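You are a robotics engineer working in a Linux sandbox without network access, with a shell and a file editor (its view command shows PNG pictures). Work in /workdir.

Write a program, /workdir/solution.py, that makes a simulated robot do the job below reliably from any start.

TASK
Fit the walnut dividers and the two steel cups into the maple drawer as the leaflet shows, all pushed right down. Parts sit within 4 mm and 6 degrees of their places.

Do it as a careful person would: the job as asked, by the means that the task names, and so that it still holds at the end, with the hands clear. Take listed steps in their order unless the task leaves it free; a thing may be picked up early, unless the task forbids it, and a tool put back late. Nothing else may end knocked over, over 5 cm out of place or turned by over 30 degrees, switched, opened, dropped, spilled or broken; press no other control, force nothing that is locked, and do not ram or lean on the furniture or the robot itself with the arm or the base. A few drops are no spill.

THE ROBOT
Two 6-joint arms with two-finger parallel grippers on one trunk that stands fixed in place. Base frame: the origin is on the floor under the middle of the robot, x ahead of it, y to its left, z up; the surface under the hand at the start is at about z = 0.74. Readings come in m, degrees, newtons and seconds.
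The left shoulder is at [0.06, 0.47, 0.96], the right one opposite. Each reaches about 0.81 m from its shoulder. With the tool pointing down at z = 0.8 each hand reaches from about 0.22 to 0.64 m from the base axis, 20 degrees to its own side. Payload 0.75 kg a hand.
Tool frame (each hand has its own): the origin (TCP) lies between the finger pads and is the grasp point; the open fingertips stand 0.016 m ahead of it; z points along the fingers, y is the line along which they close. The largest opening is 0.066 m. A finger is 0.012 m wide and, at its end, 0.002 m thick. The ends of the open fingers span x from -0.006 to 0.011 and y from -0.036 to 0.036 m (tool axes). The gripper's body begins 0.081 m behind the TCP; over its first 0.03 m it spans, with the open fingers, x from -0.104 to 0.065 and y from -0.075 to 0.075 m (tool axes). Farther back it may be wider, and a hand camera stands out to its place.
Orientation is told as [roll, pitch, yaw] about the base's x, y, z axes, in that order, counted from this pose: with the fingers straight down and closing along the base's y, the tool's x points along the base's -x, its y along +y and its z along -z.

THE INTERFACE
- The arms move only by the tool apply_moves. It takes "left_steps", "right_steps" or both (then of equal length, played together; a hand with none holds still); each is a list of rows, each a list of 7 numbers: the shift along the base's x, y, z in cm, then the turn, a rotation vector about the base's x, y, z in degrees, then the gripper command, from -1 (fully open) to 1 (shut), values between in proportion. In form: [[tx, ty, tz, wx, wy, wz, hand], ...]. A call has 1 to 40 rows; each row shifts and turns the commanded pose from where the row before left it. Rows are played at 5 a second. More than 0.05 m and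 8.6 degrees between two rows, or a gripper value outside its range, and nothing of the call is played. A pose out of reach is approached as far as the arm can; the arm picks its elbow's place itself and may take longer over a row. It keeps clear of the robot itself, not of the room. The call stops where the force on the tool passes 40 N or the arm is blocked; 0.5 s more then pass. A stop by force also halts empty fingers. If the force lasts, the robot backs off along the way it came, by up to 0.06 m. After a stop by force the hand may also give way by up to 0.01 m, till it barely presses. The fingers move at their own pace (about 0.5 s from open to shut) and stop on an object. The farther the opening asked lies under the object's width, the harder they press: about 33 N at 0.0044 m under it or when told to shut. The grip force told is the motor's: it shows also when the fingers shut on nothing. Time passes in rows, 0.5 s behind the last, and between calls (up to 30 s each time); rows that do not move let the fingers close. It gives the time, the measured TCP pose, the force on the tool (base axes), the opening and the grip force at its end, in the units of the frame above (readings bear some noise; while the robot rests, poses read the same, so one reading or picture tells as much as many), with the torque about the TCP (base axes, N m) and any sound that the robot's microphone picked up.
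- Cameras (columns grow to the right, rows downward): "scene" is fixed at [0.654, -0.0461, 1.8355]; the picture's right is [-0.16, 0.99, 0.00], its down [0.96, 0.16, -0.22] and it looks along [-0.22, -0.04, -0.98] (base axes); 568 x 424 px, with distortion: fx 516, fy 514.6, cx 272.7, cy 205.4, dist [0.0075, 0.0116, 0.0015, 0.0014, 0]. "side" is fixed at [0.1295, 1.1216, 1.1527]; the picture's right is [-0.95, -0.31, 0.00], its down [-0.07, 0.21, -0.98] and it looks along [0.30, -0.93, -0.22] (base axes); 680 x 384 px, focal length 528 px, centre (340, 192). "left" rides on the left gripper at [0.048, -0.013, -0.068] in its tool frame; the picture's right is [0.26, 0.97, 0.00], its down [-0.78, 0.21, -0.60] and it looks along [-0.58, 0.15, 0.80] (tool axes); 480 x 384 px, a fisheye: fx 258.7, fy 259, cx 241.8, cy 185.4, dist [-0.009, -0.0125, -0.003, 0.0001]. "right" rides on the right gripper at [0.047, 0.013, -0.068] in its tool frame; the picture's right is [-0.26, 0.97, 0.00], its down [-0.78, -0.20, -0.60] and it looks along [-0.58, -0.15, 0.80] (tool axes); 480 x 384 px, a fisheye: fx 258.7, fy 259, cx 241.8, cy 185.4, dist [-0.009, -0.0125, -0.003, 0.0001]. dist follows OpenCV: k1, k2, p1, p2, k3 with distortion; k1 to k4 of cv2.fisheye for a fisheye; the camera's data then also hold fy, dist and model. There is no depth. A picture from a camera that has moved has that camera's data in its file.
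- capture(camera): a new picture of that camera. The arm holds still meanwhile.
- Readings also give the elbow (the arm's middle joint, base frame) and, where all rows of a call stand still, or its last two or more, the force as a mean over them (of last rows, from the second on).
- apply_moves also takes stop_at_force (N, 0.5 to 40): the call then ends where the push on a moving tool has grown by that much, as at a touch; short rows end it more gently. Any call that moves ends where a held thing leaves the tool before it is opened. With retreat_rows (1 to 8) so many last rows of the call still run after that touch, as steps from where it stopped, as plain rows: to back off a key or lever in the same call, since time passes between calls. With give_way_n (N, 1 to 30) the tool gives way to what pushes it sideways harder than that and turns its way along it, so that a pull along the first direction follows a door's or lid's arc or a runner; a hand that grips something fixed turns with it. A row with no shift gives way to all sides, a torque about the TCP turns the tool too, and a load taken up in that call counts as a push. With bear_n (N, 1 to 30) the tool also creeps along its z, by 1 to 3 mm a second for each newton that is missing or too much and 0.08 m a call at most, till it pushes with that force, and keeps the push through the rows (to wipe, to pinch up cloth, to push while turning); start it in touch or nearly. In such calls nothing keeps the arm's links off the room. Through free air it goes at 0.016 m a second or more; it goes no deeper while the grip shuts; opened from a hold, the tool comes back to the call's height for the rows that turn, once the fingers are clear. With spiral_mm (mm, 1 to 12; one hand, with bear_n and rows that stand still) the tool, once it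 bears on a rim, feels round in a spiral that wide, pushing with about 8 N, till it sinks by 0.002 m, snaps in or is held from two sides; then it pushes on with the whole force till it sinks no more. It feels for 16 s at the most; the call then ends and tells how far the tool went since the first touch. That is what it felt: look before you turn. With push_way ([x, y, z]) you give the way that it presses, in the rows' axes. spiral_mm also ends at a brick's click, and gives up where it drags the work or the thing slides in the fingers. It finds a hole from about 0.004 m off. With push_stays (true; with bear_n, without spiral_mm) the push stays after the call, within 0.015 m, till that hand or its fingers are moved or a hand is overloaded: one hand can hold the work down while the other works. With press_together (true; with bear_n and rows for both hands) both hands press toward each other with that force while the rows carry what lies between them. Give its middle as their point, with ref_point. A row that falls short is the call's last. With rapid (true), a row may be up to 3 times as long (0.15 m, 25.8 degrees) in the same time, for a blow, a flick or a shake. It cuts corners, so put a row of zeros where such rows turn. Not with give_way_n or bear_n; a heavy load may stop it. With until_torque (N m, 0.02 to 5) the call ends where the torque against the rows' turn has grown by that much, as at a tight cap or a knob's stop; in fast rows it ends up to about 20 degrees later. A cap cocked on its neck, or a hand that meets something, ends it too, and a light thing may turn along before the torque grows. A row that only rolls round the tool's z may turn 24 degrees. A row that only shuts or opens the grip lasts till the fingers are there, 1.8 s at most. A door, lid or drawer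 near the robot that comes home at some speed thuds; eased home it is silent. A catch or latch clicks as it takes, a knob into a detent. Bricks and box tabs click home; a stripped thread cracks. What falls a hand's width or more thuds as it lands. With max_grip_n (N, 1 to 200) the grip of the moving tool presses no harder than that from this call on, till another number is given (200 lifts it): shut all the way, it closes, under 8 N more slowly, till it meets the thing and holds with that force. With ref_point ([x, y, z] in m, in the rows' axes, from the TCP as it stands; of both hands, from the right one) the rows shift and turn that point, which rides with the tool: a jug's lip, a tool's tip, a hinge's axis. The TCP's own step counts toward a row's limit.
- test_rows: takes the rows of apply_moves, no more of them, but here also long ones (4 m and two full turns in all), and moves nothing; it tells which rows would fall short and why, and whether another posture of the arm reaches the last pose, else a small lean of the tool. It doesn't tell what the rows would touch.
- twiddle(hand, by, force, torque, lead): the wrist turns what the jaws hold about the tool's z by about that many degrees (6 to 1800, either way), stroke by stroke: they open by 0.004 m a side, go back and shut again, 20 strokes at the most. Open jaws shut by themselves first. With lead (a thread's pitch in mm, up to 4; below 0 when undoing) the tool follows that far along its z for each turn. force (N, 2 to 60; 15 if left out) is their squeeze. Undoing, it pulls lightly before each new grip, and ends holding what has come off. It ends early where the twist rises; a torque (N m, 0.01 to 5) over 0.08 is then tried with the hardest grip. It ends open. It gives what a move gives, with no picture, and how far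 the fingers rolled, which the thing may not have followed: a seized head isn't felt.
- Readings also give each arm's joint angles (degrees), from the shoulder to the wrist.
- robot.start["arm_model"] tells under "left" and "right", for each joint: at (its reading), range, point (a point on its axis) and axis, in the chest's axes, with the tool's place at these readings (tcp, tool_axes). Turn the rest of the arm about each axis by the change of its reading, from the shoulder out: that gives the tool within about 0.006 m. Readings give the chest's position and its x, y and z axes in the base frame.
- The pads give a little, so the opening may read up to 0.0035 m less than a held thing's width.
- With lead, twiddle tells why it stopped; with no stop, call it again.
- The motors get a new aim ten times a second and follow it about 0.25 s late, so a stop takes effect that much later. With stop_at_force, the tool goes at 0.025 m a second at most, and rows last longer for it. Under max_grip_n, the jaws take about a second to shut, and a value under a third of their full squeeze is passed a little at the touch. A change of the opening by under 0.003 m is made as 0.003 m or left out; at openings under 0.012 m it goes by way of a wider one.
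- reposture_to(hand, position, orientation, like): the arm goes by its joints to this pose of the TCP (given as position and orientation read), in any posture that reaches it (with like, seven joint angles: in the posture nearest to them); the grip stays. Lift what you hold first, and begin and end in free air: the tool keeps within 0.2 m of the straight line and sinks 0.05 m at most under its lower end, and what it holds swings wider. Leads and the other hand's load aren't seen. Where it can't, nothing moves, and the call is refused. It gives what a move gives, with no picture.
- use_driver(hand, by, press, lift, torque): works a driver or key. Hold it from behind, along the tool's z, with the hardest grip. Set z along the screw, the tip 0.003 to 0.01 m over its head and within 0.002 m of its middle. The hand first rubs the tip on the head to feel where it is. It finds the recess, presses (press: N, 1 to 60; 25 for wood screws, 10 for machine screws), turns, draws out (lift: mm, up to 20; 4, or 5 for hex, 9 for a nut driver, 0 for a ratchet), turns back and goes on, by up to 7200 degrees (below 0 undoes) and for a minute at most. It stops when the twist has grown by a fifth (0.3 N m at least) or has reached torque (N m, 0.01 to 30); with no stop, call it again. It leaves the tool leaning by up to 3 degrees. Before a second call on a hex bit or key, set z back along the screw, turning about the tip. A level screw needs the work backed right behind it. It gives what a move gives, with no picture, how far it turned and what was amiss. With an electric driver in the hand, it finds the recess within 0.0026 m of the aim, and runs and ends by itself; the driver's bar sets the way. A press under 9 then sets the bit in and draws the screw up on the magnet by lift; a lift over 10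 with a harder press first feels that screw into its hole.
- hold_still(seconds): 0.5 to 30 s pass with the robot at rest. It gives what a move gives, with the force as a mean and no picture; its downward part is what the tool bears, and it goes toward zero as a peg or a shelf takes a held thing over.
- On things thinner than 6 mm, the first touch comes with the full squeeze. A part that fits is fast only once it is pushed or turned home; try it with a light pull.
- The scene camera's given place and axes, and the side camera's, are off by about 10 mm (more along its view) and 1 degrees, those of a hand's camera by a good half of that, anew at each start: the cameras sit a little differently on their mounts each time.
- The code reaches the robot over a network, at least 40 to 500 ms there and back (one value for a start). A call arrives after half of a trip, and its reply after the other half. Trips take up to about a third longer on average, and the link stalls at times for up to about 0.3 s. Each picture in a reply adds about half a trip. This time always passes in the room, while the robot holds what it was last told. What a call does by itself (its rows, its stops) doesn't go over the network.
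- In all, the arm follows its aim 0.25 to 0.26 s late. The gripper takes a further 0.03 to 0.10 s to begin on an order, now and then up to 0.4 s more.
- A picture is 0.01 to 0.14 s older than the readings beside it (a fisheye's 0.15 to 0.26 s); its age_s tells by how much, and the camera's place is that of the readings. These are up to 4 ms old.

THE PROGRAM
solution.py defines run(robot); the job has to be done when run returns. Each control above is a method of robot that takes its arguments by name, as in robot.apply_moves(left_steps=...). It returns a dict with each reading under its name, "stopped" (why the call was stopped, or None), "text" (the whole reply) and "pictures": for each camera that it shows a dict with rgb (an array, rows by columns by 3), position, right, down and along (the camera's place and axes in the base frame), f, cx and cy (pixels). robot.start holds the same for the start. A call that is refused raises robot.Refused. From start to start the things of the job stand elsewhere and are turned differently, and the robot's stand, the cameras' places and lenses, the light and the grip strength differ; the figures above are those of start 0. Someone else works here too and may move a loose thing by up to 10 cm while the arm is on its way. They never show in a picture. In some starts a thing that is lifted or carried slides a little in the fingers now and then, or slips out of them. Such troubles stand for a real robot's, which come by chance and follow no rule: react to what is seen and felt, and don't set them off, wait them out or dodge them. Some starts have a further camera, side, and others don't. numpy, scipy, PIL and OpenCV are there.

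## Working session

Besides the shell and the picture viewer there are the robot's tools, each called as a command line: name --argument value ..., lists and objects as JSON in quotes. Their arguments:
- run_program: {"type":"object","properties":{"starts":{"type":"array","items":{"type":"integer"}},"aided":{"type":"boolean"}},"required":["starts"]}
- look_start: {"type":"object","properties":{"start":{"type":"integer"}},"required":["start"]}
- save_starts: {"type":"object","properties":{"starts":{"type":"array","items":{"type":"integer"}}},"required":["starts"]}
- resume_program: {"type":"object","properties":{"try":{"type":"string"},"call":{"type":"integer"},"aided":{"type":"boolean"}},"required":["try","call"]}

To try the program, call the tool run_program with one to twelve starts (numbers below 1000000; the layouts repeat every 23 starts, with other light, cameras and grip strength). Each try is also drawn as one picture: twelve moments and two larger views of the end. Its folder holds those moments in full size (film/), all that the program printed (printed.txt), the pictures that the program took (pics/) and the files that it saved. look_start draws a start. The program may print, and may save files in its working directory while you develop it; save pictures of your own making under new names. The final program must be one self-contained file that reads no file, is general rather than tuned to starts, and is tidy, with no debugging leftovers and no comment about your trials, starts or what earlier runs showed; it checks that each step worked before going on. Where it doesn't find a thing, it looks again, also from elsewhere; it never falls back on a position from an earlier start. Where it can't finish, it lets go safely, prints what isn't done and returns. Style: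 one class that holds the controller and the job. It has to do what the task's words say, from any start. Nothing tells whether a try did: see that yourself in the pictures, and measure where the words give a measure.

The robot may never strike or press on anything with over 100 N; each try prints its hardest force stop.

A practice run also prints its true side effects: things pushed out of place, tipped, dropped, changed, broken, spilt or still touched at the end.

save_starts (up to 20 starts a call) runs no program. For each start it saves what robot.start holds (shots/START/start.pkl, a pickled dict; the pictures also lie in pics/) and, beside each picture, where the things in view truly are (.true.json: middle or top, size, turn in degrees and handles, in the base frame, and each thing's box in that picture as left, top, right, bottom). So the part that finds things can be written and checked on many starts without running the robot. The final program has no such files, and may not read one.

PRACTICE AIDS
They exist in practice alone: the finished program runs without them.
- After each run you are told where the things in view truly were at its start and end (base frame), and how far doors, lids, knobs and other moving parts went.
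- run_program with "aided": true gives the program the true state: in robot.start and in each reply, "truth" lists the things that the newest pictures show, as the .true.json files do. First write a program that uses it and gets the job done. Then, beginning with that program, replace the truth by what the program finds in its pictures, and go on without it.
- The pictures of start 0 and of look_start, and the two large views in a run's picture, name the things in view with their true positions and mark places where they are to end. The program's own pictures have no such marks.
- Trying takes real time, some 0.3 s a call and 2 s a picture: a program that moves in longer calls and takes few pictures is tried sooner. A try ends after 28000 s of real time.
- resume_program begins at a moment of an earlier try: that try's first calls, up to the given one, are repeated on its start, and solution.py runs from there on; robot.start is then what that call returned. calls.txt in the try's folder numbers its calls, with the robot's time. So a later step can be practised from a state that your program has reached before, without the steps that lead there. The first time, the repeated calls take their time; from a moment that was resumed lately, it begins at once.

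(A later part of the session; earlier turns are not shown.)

View /workdir/tmp/ov.png

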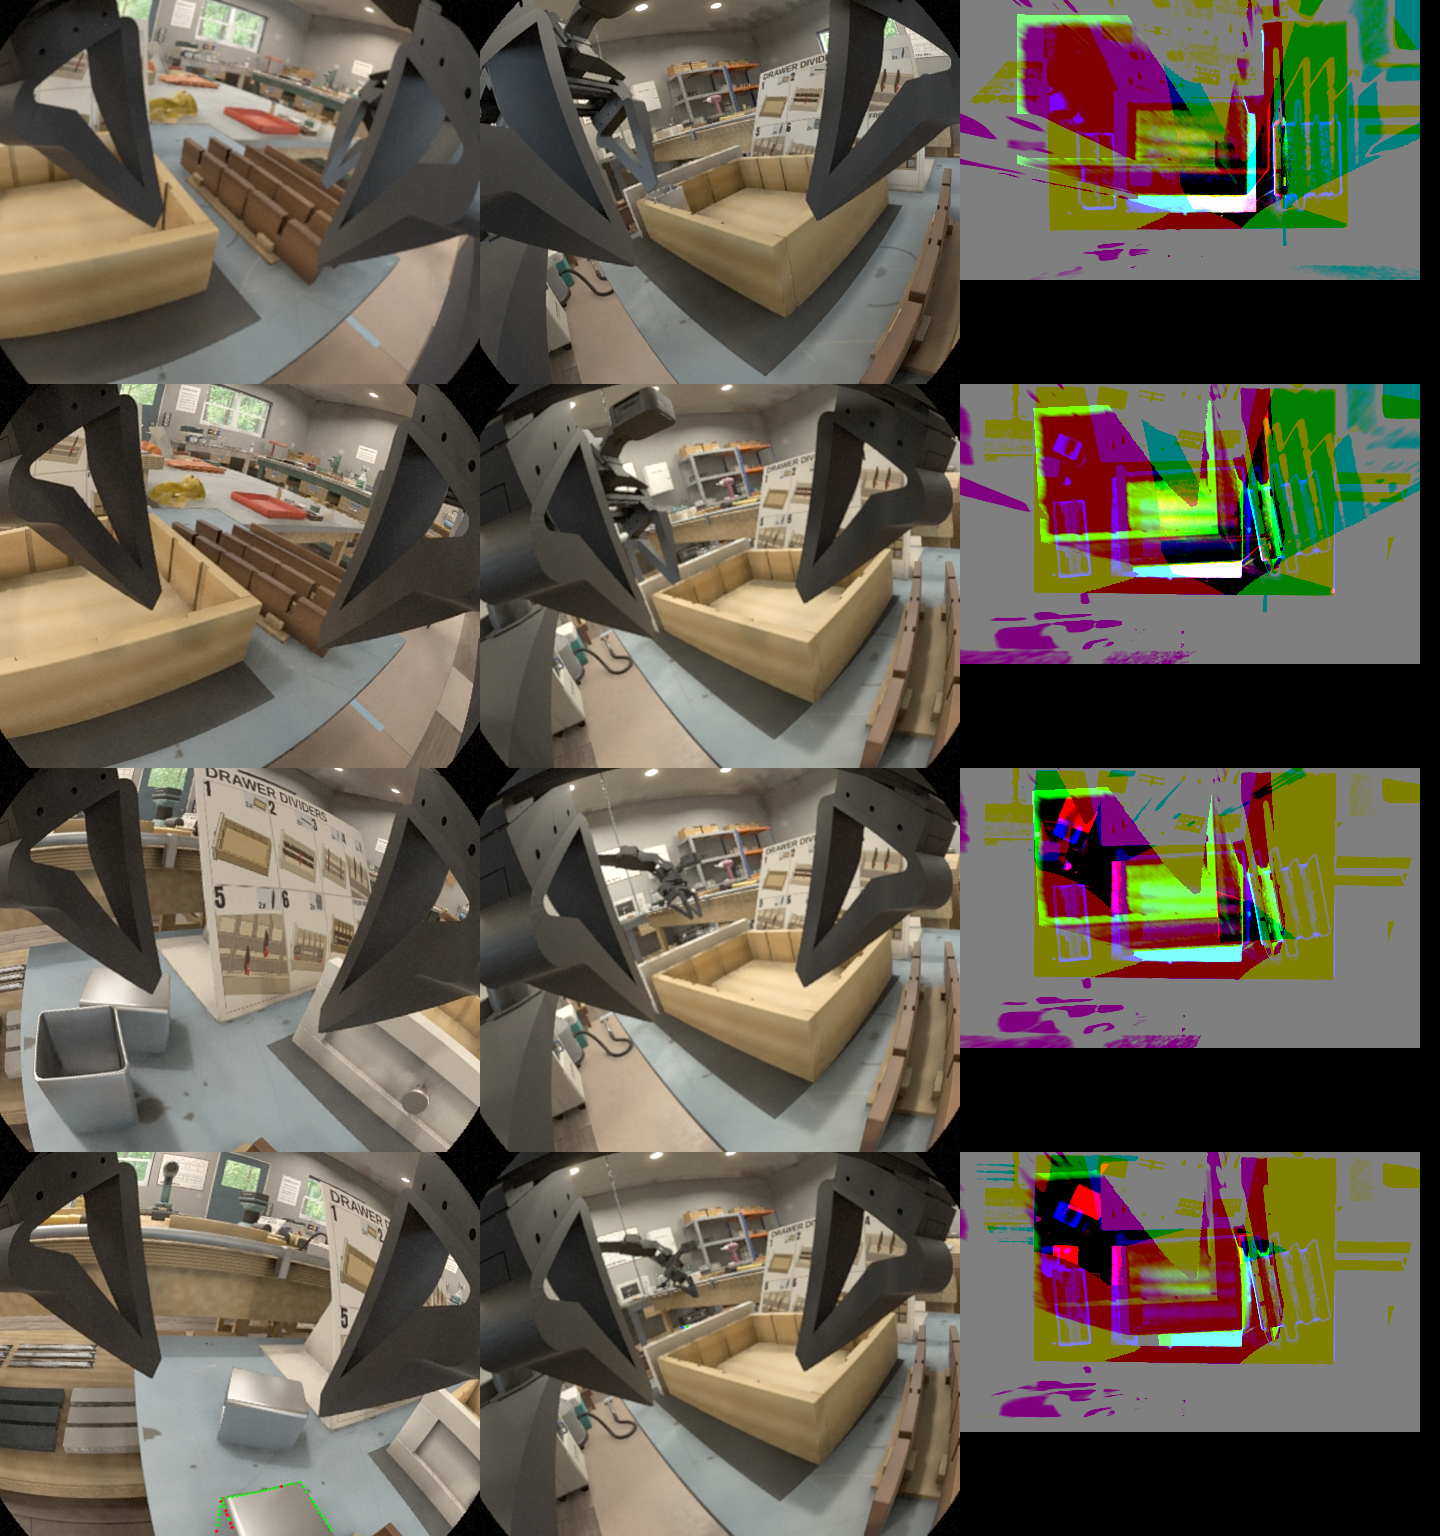

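```bash
cd /workdir && ls && wc -l src/*.py
```

```text
anA.py
anA2.py
build.sh
core.py
dev.py
ed.py
expA.py
expB.py
fit2.py
fit3.py
fitgeo.py
kin.py
lg.sh
lib0.py
mont.py
ov.py
ov2.py
pics
runs
shots
solution.py
src
src_010
src_012
src_019
start0
t1.py
t2.py
t3.py
t4.py
t5.py
t6.py
t7.py
t_arm.py
t_bench.py
t_bev.py
t_bev2.py
t_cal.py
t_cal2.py
t_cal3.py
t_cal4.py
t_clear.py
t_col.py
t_col2.py
t_find.py
t_fric.py
t_fric2.py
t_fric3.py
t_fric4.py
t_fric5.py
t_fric6.py
t_fric7.py
t_gate.py
t_hand.py
t_hunt.py
t_hunt0.py
t_id1.py
t_id2.py
t_id3.py
t_lug.py
t_mock.py
t_mount.py
t_own.py
t_plan.py
t_rack.py
t_replan.py
t_set.py
t_tau.py
t_tau2.py
t_touch.py
t_track.py
t_why.py
t_why2.py
t_why3.py
t_wig.py
t_z.py
tmp
vis.py
zoom.py
   288 src/a_head.py
   102 src/b_model.py
   253 src/c_eyes.py
   108 src/c_find.py
   119 src/c_hunt.py
   139 src/d_move.py
   164 src/e_plan.py
   357 src/f_job.py
   112 src/z_dev.py
  1642 total
```

```bash
cd /workdir && cat src/a_head.py src/b_model.py
```

```text
"""Fits the walnut dividers and the steel cups into the maple drawer, in the leaflet's order."""
from collections import Counter
from contextlib import suppress
from itertools import islice, permutations, product
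from types import SimpleNamespace

import cv2
import numpy as np
from scipy.linalg import block_diag
from scipy.ndimage import gaussian_filter1d
from scipy.spatial.transform import Rotation

MM = 1e-3
DEG = np.pi / 180
TABLE, TABLE_SIZE = 0.74, np.array([0.61, 0.897])
AIR, MAPLE, WALNUT, PAINT, STEEL = range(5)

# The drawer in mm: u runs from its front to its back, v across it, both from the middle of its inside.
HALF_U, HALF_V, WALL, RIM, PLATE, FLOOR, GROOVE = 151.5, 111.5, 13.7, 74.5, 100.0, 9.0, 4.0
LONG_V, CROSS_U, SHORT_U = (-49.4, 18.8), 91.6, 30.0
PART_SIZES = {"long": (308, 12, 50), "cross": (228, 7, 50), "medium": (92, 7, 50),
              "short": (61, 7, 50), "cup": (54, 54, 72)}
SHEET = 1.2
NAMES = {"long": "long divider", "cross": "notched cross divider", "medium": "medium divider", "short": "short divider",
         "cup": "steel cup", "drawer": "drawer", "leaflet": "leaflet",
         "long rest": "rest of the long dividers", "short rest": "rest of the short dividers"}
WEIGHTS = {"long": 1.2, "cross": 0.5, "medium": 0.2, "short": 0.15, "cup": 1.0}
# The leaflet's steps: kind, u, v, turn in degrees, and the heights over its seat at which the part meets an edge.
PLACES = [("long", 0, LONG_V[0], 0, [65.5]), ("long", 0, LONG_V[1], 0, [65.5]),
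          ("cross", CROSS_U, 0, 90, [65.5, 50, 24]), ("cross", -CROSS_U, 0, 90, [65.5, 50, 24]),
          ("medium", SHORT_U, 68.6, 90, [65.5, 50]), ("medium", -SHORT_U, 68.6, 90, [65.5, 50]),
          ("short", SHORT_U, -15.3, 90, [50]), ("short", -SHORT_U, -83.9, 90, [65.5, 50]),
          ("cup", 123.3, -83.4, 0, [65.5, 50]), ("cup", -123.3, -83.4, 0, [65.5, 50])]
# The rests: half length and half width, and the dividers that stand on each.
RESTS = {"long rest": ((105, 100), [("long", 0, 79.7), ("long", 0, 26.8), ("cross", 0, -26.0), ("cross", 0, -78.8)]),
         "short rest": ((110, 45), [("medium", 55, 27.5), ("medium", 55, -27.5), ("short", -70, 27.5), ("short", -70, -27.5)])}

CELL = 3 * MM
CHART = np.stack(np.meshgrid(np.arange(0.12, 0.96, CELL), np.arange(-0.69, 0.69, CELL), [TABLE], indexing="ij"), -1)[:, :, 0]

JOINT_AXES = np.eye(3)[[2, 1, 1, 2, 1, 2]]
JOINT_RANGE = np.array([[-100, -60, 16, -120, 15, -168], [100, 76, 155, 120, 120, 168]]) * DEG
# Each joint's friction, and what it gains in friction and in sag for a metre of the hand's leverage.
FRICTION, DRAG, SAG = np.array([[0.085, 0.03, 0.34, 0.15, 0.14, 0.12], [0, 1.65, 0, 0, 0, 0], [0, 2.67, 0.96, 2.76, 3.68, 0]]) * DEG
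FULL_GAP = 66 * MM
HOVER = 32 * MM
FLARE = 6 * MM  # How far down the mouths of grooves and notches are wider than the rest.
GRIP = np.dtype([("pose", float, (4, 4)), ("width", float), ("cost", float)])


class Failure(Exception):
    """The job cannot be finished."""


class Setback(Failure):
    """A step did not work, but the job may go on after a new look."""


class Record(SimpleNamespace):
    """Named values; two records are equal only if they are the same one."""
    __eq__, __ne__, __hash__ = object.__eq__, object.__ne__, object.__hash__


def frame(rotation=np.eye(3), position=(0, 0, 0)):
    pose = np.eye(4)
    pose[:3, :3], pose[:3, 3] = rotation, position
    return pose


def shift(x=0.0, y=0.0, z=0.0):
    return frame(position=(x, y, z))


def turn(x=0.0, y=0.0, z=0.0):
    return frame(cv2.Rodrigues(np.array([x, y, z], float))[0])


def inverse(pose):
    return np.linalg.inv(pose)


def apply(pose, points):
    return points @ pose[:3, :3].T + pose[:3, 3]


def motion(twist, pivot=np.zeros(3)):
    """The rigid motion that turns about pivot by twist[3:] and shifts it by twist[:3]."""
    return shift(*(pivot + twist[:3])) @ turn(*twist[3:]) @ shift(*-pivot)


def twist_between(start, end):
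    """Shift and rotation vector, in base axes, from one pose to another."""
    return np.r_[end[:3, 3] - start[:3, 3], Rotation.from_matrix(end[:3, :3] @ start[:3, :3].T).as_rotvec()]


def carry(pose, pivot):
    """Maps a twist in the axes of pose, about its origin, to base axes about pivot."""
    matrix = np.kron(np.eye(2), pose[:3, :3])
    matrix[:3, 3:] = np.cross(pose[:3, :3].T, pivot - pose[:3, 3]).T
    return matrix


def ramp(value, low, high):
    return np.clip((value - low) / (high - low), 0, 1)


def upright(pose):
    return pose[2, 2] > 0.98


def spin(kind):
    """The turns about a part's axes that move its corners by one unit of length."""
    size = np.array(PART_SIZES[kind]) * MM
    return 2 / np.sqrt(size @ size - size ** 2)


def camera_pose(picture):
    axes = np.array([picture["right"], picture["down"], picture["along"]], float).T
    return frame(Rotation.from_matrix(axes).as_matrix(), picture["position"])


def project(picture, points):
    """Pixels of points that are given in the camera's axes."""
    x, y, z = np.moveaxis(points, -1, 0)
    k = picture.get("dist", np.zeros(5))
    if picture.get("model") == "fisheye":
        radius = np.hypot(x, y) + 1e-12
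        angle = np.minimum(np.arctan2(radius, z), 1.5)
        gain = angle * np.polyval([*k[3::-1], 1], angle ** 2) / radius
        a, b = x * gain, y * gain
    else:
        x, y = x / np.maximum(z, MM), y / np.maximum(z, MM)
        square = np.minimum(x * x + y * y, 2)
        gain = np.polyval([k[4], k[1], k[0], 1], square)
        a = x * gain + 2 * k[2] * x * y + k[3] * (square + 2 * x * x)
        b = y * gain + k[2] * (square + 2 * y * y) + 2 * k[3] * x * y
    return np.stack([picture["f"] * a + picture["cx"],
                     picture.get("fy", picture["f"]) * b + picture["cy"]], -1)


def bulk(blocks):
    """A shape that is only avoided, from boxes (x0, x1, y0, y1, z0, z1 in mm)."""
    return Record(boxes=np.array(blocks, float).reshape(-1, 3, 2).transpose(0, 2, 1) * MM)


def solid(blocks, cuts, radius):
    """A shape that is also looked for: blocks minus cuts, with points along its outer edges, which are rounded by radius."""
    boxes = np.array([*blocks, *cuts], float) * MM
    grid = [np.unique(boxes[:, 2 * a:2 * a + 2]) for a in range(3)]
    filled = np.zeros([len(g) + 1 for g in grid], bool)
    for i, box in enumerate(boxes):
        cells = [slice(*np.searchsorted(grid[a], box[2 * a:2 * a + 2]) + 1) for a in range(3)]
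        filled[tuple(cells)] = i < len(blocks)
    points, ways, outs, labels, ranks = [], [], [], [], []
    for a in range(3):
        b, c = (a + 1) % 3, (a + 2) % 3
        cell = filled.transpose(a, b, c)
        code = cell[:, :-1, :-1] + 2 * cell[:, 1:, :-1] + 4 * cell[:, :-1, 1:] + 8 * cell[:, 1:, 1:]
        for j, k in np.ndindex(code.shape[1:]):
            changes = np.flatnonzero(np.diff(code[:, j, k]))
            for first, last in zip(changes, changes[1:]):
                if out := {1: (1, 1), 2: (-1, 1), 4: (1, -1), 8: (-1, -1)}.get(code[first + 1, j, k]):
                    count = max(1, round((grid[a][last] - grid[a][first]) / (1.5 * MM)))
                    line = np.zeros((count, 3))
                    line[:, a] = np.linspace(grid[a][first], grid[a][last], 2 * count + 1)[1::2]
                    line[:, b], line[:, c] = grid[b][j], grid[c][k]
                    points.append(line)
                    ways.append(np.tile(np.eye(3)[a], (count, 1)))
                    outs.append(np.tile(out @ np.eye(3)[[b, c]], (count, 1)))
                    labels.append(np.full(count, len(labels)))
                    ranks.append(np.arange(count) - count // 2)
    cover, left = [], filled.copy()
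    while left.any():
        low = np.argwhere(left)[0]
        high = low + 1
        for a in (2, 0, 1):
            while filled[tuple(map(slice, low, high + np.eye(3, dtype=int)[a]))].all():
                high[a] += 1
        left[tuple(map(slice, low, high))] = False
        cover.append([[grid[a][corner[a] - 1] for a in range(3)] for corner in (low, high)])
    return Record(boxes=np.array(cover), points=np.vstack(points), ways=np.vstack(ways), outs=np.vstack(outs), radius=radius,
                  labels=np.concatenate(labels), ranks=np.concatenate(ranks))


def block(x, y, z):
    return (-x / 2, x / 2, -y / 2, y / 2, -z / 2, z / 2)


def make_shapes():
    u, v = HALF_U + WALL, HALF_V + WALL
    cuts = {
        "drawer": [(-HALF_U, HALF_U, -HALF_V, HALF_V, FLOOR, RIM),
                   *[(-HALF_U - GROOVE, HALF_U + GROOVE, at - 6.7, at + 6.7, FLOOR, RIM) for at in LONG_V],
                   *[(at - 4.3, at + 4.3, -HALF_V - GROOVE, HALF_V + GROOVE, FLOOR, RIM)
                     for at in (-CROSS_U, -SHORT_U, SHORT_U, CROSS_U)]],
        "long": [*[(at - 4.2, at + 4.2, -6, 6, -0.5, 25) for at in (-CROSS_U, CROSS_U)],
                 *[(at - 4.2, at + 4.2, y, y + 3, -25, 25) for at in (-SHORT_U, SHORT_U) for y in (-6, 3)]],
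        "cross": [(at - 6.9, at + 6.9, -3.5, 3.5, -25, 1) for at in LONG_V],
        "cup": [(-25.8, 25.8, -25.8, 25.8, -34.8, 36)]}
    shapes = {kind: solid([block(*size)], cuts.get(kind, ()), 0.8 * MM) for kind, size in PART_SIZES.items()}
    shapes["drawer"] = solid([(-u, u, -v, v, 0, RIM), (-u - 18.8, -u, -137, 137, 0, PLATE)], cuts["drawer"], 0.25 * MM)
    shapes["leaflet"] = bulk([(-97 + 15.2 * i, 97 - 4 * i, -210, 210, 0, 26.5 * (i + 1)) for i in range(10)])
    shapes["table"] = bulk([(-500, 1500, -1200, 1200, -100, 0), (-500, 150, -1200, 1200, 0, 130)])
    shapes["forearm"] = bulk([(-35, 35, -40, 40, -40, 300)])
    for kind, ((length, width), slots) in RESTS.items():
        lugs = [(x + along, y + side * (PART_SIZES[part][1] / 2 + 4.5)) for part, x, y in slots for side in (-1, 1)
                for along in ((-80, 80) if kind == "long rest" else (0,))]
        shapes[kind] = bulk([(-length, length, -width, width, 0, 6), *[(x - 12, x + 12, y - 3, y + 3, 0, 18) for x, y in lugs]])
    return shapes


def hand_shape(gap, fingers=True, sweep=0):
    """The gripper with its cameras in tool axes, and the room that it takes to draw back by sweep mm."""
    slices = [(-4, 8, 3, 11, 16), (-6, 10, 5, 6, 11), (-9, 11, 8, -1, 6), (-12, 12, 11, -9, -1),
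              (-16, 14, 15, -18, -9), (-20, 17, 20, -30, -18), (-25, 22, 25, -42, -30), (-27, 31, 28, -81, -42)]
    half = gap / 2 / MM
    blades = [(x0, x1, *sorted([side * half, side * (half + y)]), z0, z1)
              for x0, x1, y, z0, z1 in slices for side in (-1, 1)]
    body = [(-27, 27, -75, 75, -108, -81), (40, 66, -27, 27, -92, -62), (-110, -30, -22, 22, -148, -97), (-35, 35, -35, 35, -225, -108)]
    return bulk(np.subtract(blades * fingers + body, (0, 0, 0, 0, sweep, 0)))


def openings(width):
    """The openings with which to approach a grip of some width and to let it go."""
    return min(width + 28 * MM, FULL_GAP), width + 7 * MM


def distance(shape, poses, other, other_pose):
    """A lower bound on the gap between shape, at each of poses, and another shape."""
    relative = inverse(other_pose) @ np.reshape(poses, (-1, 4, 4))
    own = relative[:, :3, :3].transpose(0, 2, 1)
    crossed = np.cross(own[:, :, None], np.eye(3)).reshape(-1, 9, 3) + [1e-9, 0, 0]
    axes = np.concatenate([own, np.broadcast_to(np.eye(3), own.shape),
                           crossed / np.linalg.norm(crossed, axis=2, keepdims=True)], 1)
    turned = axes @ relative[:, :3, :3]
    middles = turned @ shape.boxes.mean(1).T + axes @ relative[:, :3, 3:]
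    halves = np.abs(turned) @ np.diff(shape.boxes, axis=1)[:, 0].T / 2
    gaps = np.full(len(relative), np.inf)
    for low, high in other.boxes:
        apart = np.abs(middles - (axes @ (low + high) / 2)[..., None]) - halves - (np.abs(axes) @ (high - low) / 2)[..., None]
        gaps = np.minimum(gaps, apart.max(1).min(1))
    return gaps


def forward(arm, angles):
    """The tool's pose, how it moves with each joint, and the forearm's pose."""
    pose, joints = shift(*arm.shoulder), []
    for axis, angle, link in zip(JOINT_AXES, angles, arm.links):
        pose = pose @ turn(*axis * angle)
        joints.append(pose)
        pose = pose @ shift(z=link)
    axes = np.array([joint[:3, :3] @ axis for joint, axis in zip(joints, JOINT_AXES)])
    levers = pose[:3, 3] - np.array(joints)[:, :3, 3]
    return pose, np.c_[np.cross(axes, levers), axes].T, joints[2]


def command(arm, angles, leads):
    """The pose to ask for so that the soft joints stop at angles, coming from below (lead 1) or above (-1); and their friction."""
    pose, levers, _ = forward(arm, angles)
    leverage = np.cross(levers[3:].T, 0.1 * pose[:3, 2])[:, 2] - levers[2]
    friction = FRICTION + DRAG * np.abs(leverage)
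    aim = forward(arm, angles - SAG * leverage + leads * friction)[0]
    return motion(arm.bias, aim[:3, 3]) @ aim, friction


def backward(arm, poses):
    """Joint angles for tool poses; the elbow is straight for those out of reach."""
    upper, fore, hand = arm.links[[1, 2, 4]]
    x, y, z = np.moveaxis(poses[..., :3, 3] - hand * poses[..., :3, 2] - arm.shoulder, -1, 0)
    waist = np.arctan2(y, x)
    elbow = np.arccos(np.clip((x * x + y * y + z * z - upper ** 2 - fore ** 2) / (2 * upper * fore), -1, 1))
    lift = np.arctan2(np.hypot(x, y), z) - np.arctan2(fore * np.sin(elbow), upper + fore * np.cos(elbow))
    forearm = Rotation.from_euler("ZY", np.stack([waist, lift + elbow], -1).reshape(-1, 2)).as_matrix()
    wrist = forearm.reshape(*waist.shape, 3, 3).swapaxes(-1, -2) @ poses[..., :3, :3]
    return np.stack([waist, lift, elbow, np.arctan2(wrist[..., 1, 2], wrist[..., 0, 2]),
                     np.arccos(np.clip(wrist[..., 2, 2], -1, 1)), np.arctan2(wrist[..., 2, 1], -wrist[..., 2, 0])], -1)


def strain(arm, poses):
    """A cost that grows as poses near the arm's limits, and is infinite beyond them."""
    angles = backward(arm, poses)
    spare = np.minimum(angles - JOINT_RANGE[0], JOINT_RANGE[1] - angles).min(-1) / DEG
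    return np.where(spare > 0, 2 * ramp(spare, 18, 0) ** 2, np.inf)


NOWHERE = shift(z=-1)
MEETINGS = np.array([shift(x, y, TABLE + z) @ turn(y=-tip * DEG) @ turn(z=yaw * DEG) for x, y, z, tip, yaw in
                     product((0.36, 0.42), (-0.06, 0, 0.06), (0.17, 0.22), (0, 25), range(0, 360, 20))])

class DrawerFitter:
    """Keeps one estimate of the arms, cameras and things, corrects it by every picture, and does the job."""

    def __init__(self, robot):
        self.robot = robot
        self.shapes = make_shapes()
        self.nodes, self.doubt = [], np.zeros((0, 0))
        self.arms = [self.add_arm(name, side) for name, side in (("left", 1), ("right", -1))]
        self.scene = self.add("camera", None, camera_pose(robot.start["pictures"]["scene"]), 8, 0.8,
                              name="scene", gain=None)
        self.add("table", None, shift(z=TABLE), 0, 0)
        self.drawer, self.parts, self.things, self.table_top = None, [], [], None
        self.last_scores = []
        self.shunned, self.strays, self.nearest_x = [], [], 0.0
        self.places = [Record(kind=kind, part=None, mouth=gates[0] * MM, gates=np.array(gates) * MM,
                              local=shift(u * MM, v * MM, (FLOOR + PART_SIZES[kind][2] / 2) * MM) @ turn(z=yaw * DEG))
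                       for kind, u, v, yaw, gates in PLACES]

    # The estimate: a tree of poses with one covariance, six numbers for each node.

    def add(self, kind, parent, local, shifts, turns, **more):
        first = len(self.doubt)
        node = Record(slot=slice(first, first + 6), kind=kind, shape=self.shapes.get(kind), **more)
        self.nodes.append(node)
        self.doubt = block_diag(self.doubt, np.zeros((6, 6)))
        self.settle(node, parent, local, shifts, turns)
        return node

    def add_arm(self, name, side):
        start = self.robot.start
        model = start["arm_model"][name]
        shoulder, elbow, wrist, tool = *np.array(model["point"])[[1, 3, 5]], np.array(model["tcp"])
        upper, fore, hand = np.linalg.norm([elbow - shoulder, wrist - elbow, tool - wrist], axis=1)
        arm = Record(shoulder=shoulder + start["chest position"], links=np.array([0, upper, fore, 0, hand, 0]))
        reading = self.reading(start, name)
        angles = backward(arm, reading)
        arm = self.add("hand", None, reading, 0, 0, name=name, side=side, **vars(arm), angles=angles, errors=np.zeros(6),
                       bias=np.zeros(6), leads=np.array([0, 0.4, 0.4, 0, 0.4, 0]), gap=start[name + "_finger_gap"], grip=-1.0,
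                       held=None, width=0.0, intended=None)
        arm.aim = command(arm, angles, arm.leads)[0]
        self.doubt[arm.slot, arm.slot] += np.diag(np.array([1.5, 1.5, 2, 2, 2, 2]) * DEG) ** 2
        mount = inverse(reading) @ camera_pose(start["pictures"][name])
        arm.camera = self.add("camera", arm, mount, 0.5, 0, name=name, gain=None)
        swing = np.linalg.inv(carry(mount, np.zeros(3)))[:, 3:] * 0.6 * DEG
        self.doubt[arm.camera.slot, arm.camera.slot] += swing @ swing.T
        return arm

    @staticmethod
    def reading(reply, name):
        rotation = Rotation.from_euler("xyz", reply[name + "_orientation"], degrees=True).as_matrix()
        return frame(rotation @ np.diag([-1.0, 1, -1]), reply[name + "_position"])

    def settle(self, node, parent, local, shifts, turns):
        """Starts a node's estimate afresh, with deviations in mm and degrees along its own axes."""
        node.parent, node.local = parent, local
        self.doubt[node.slot], self.doubt[:, node.slot] = 0, 0
        self.unsettle(node, shifts, turns)
        self.refresh()

    def unsettle(self, node, shifts, turns):
        self.doubt[node.slot, node.slot] += np.diag(np.r_[np.ones(3) * shifts * MM, np.ones(3) * turns * DEG] ** 2 + 1e-14)

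    def refresh(self):
        for node in self.nodes:
            if node.kind == "hand":
                node.local, node.levers, node.forearm = forward(node, node.angles + node.errors)
                node.shape = hand_shape(node.gap)
        for node in self.nodes:
            node.pose, parent = node.local, node.parent
            while parent:
                node.pose, parent = parent.local @ node.pose, parent.parent

    def levers(self, node, pivot):
        """How a node moves about pivot with each number of the estimate."""
        matrix = np.zeros((6, len(self.doubt)))
        while node:
            matrix[:, node.slot] = (carry(shift(*node.pose[:3, 3]), pivot) @ node.levers if node.kind == "hand"
                                    else carry(node.pose, pivot))
            node = node.parent
        return matrix

    def nudge(self, step):
        for node in self.nodes:
            if node.kind == "hand":
                node.errors = node.errors + step[node.slot]
            else:
                node.local = node.local @ motion(step[node.slot])
        self.refresh()

    def remember(self):
        return [(node, dict(vars(node))) for node in self.nodes], self.doubt.copy()

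    def recall(self, memory):
        for node, state in memory[0]:
            vars(node).update(state)
        self.doubt = memory[1].copy()

    def family(self, node):
        """The visible things that move as one with a node."""
        return [node] * (node.kind not in RESTS) + [part for part in self.parts if part.parent is node]
```

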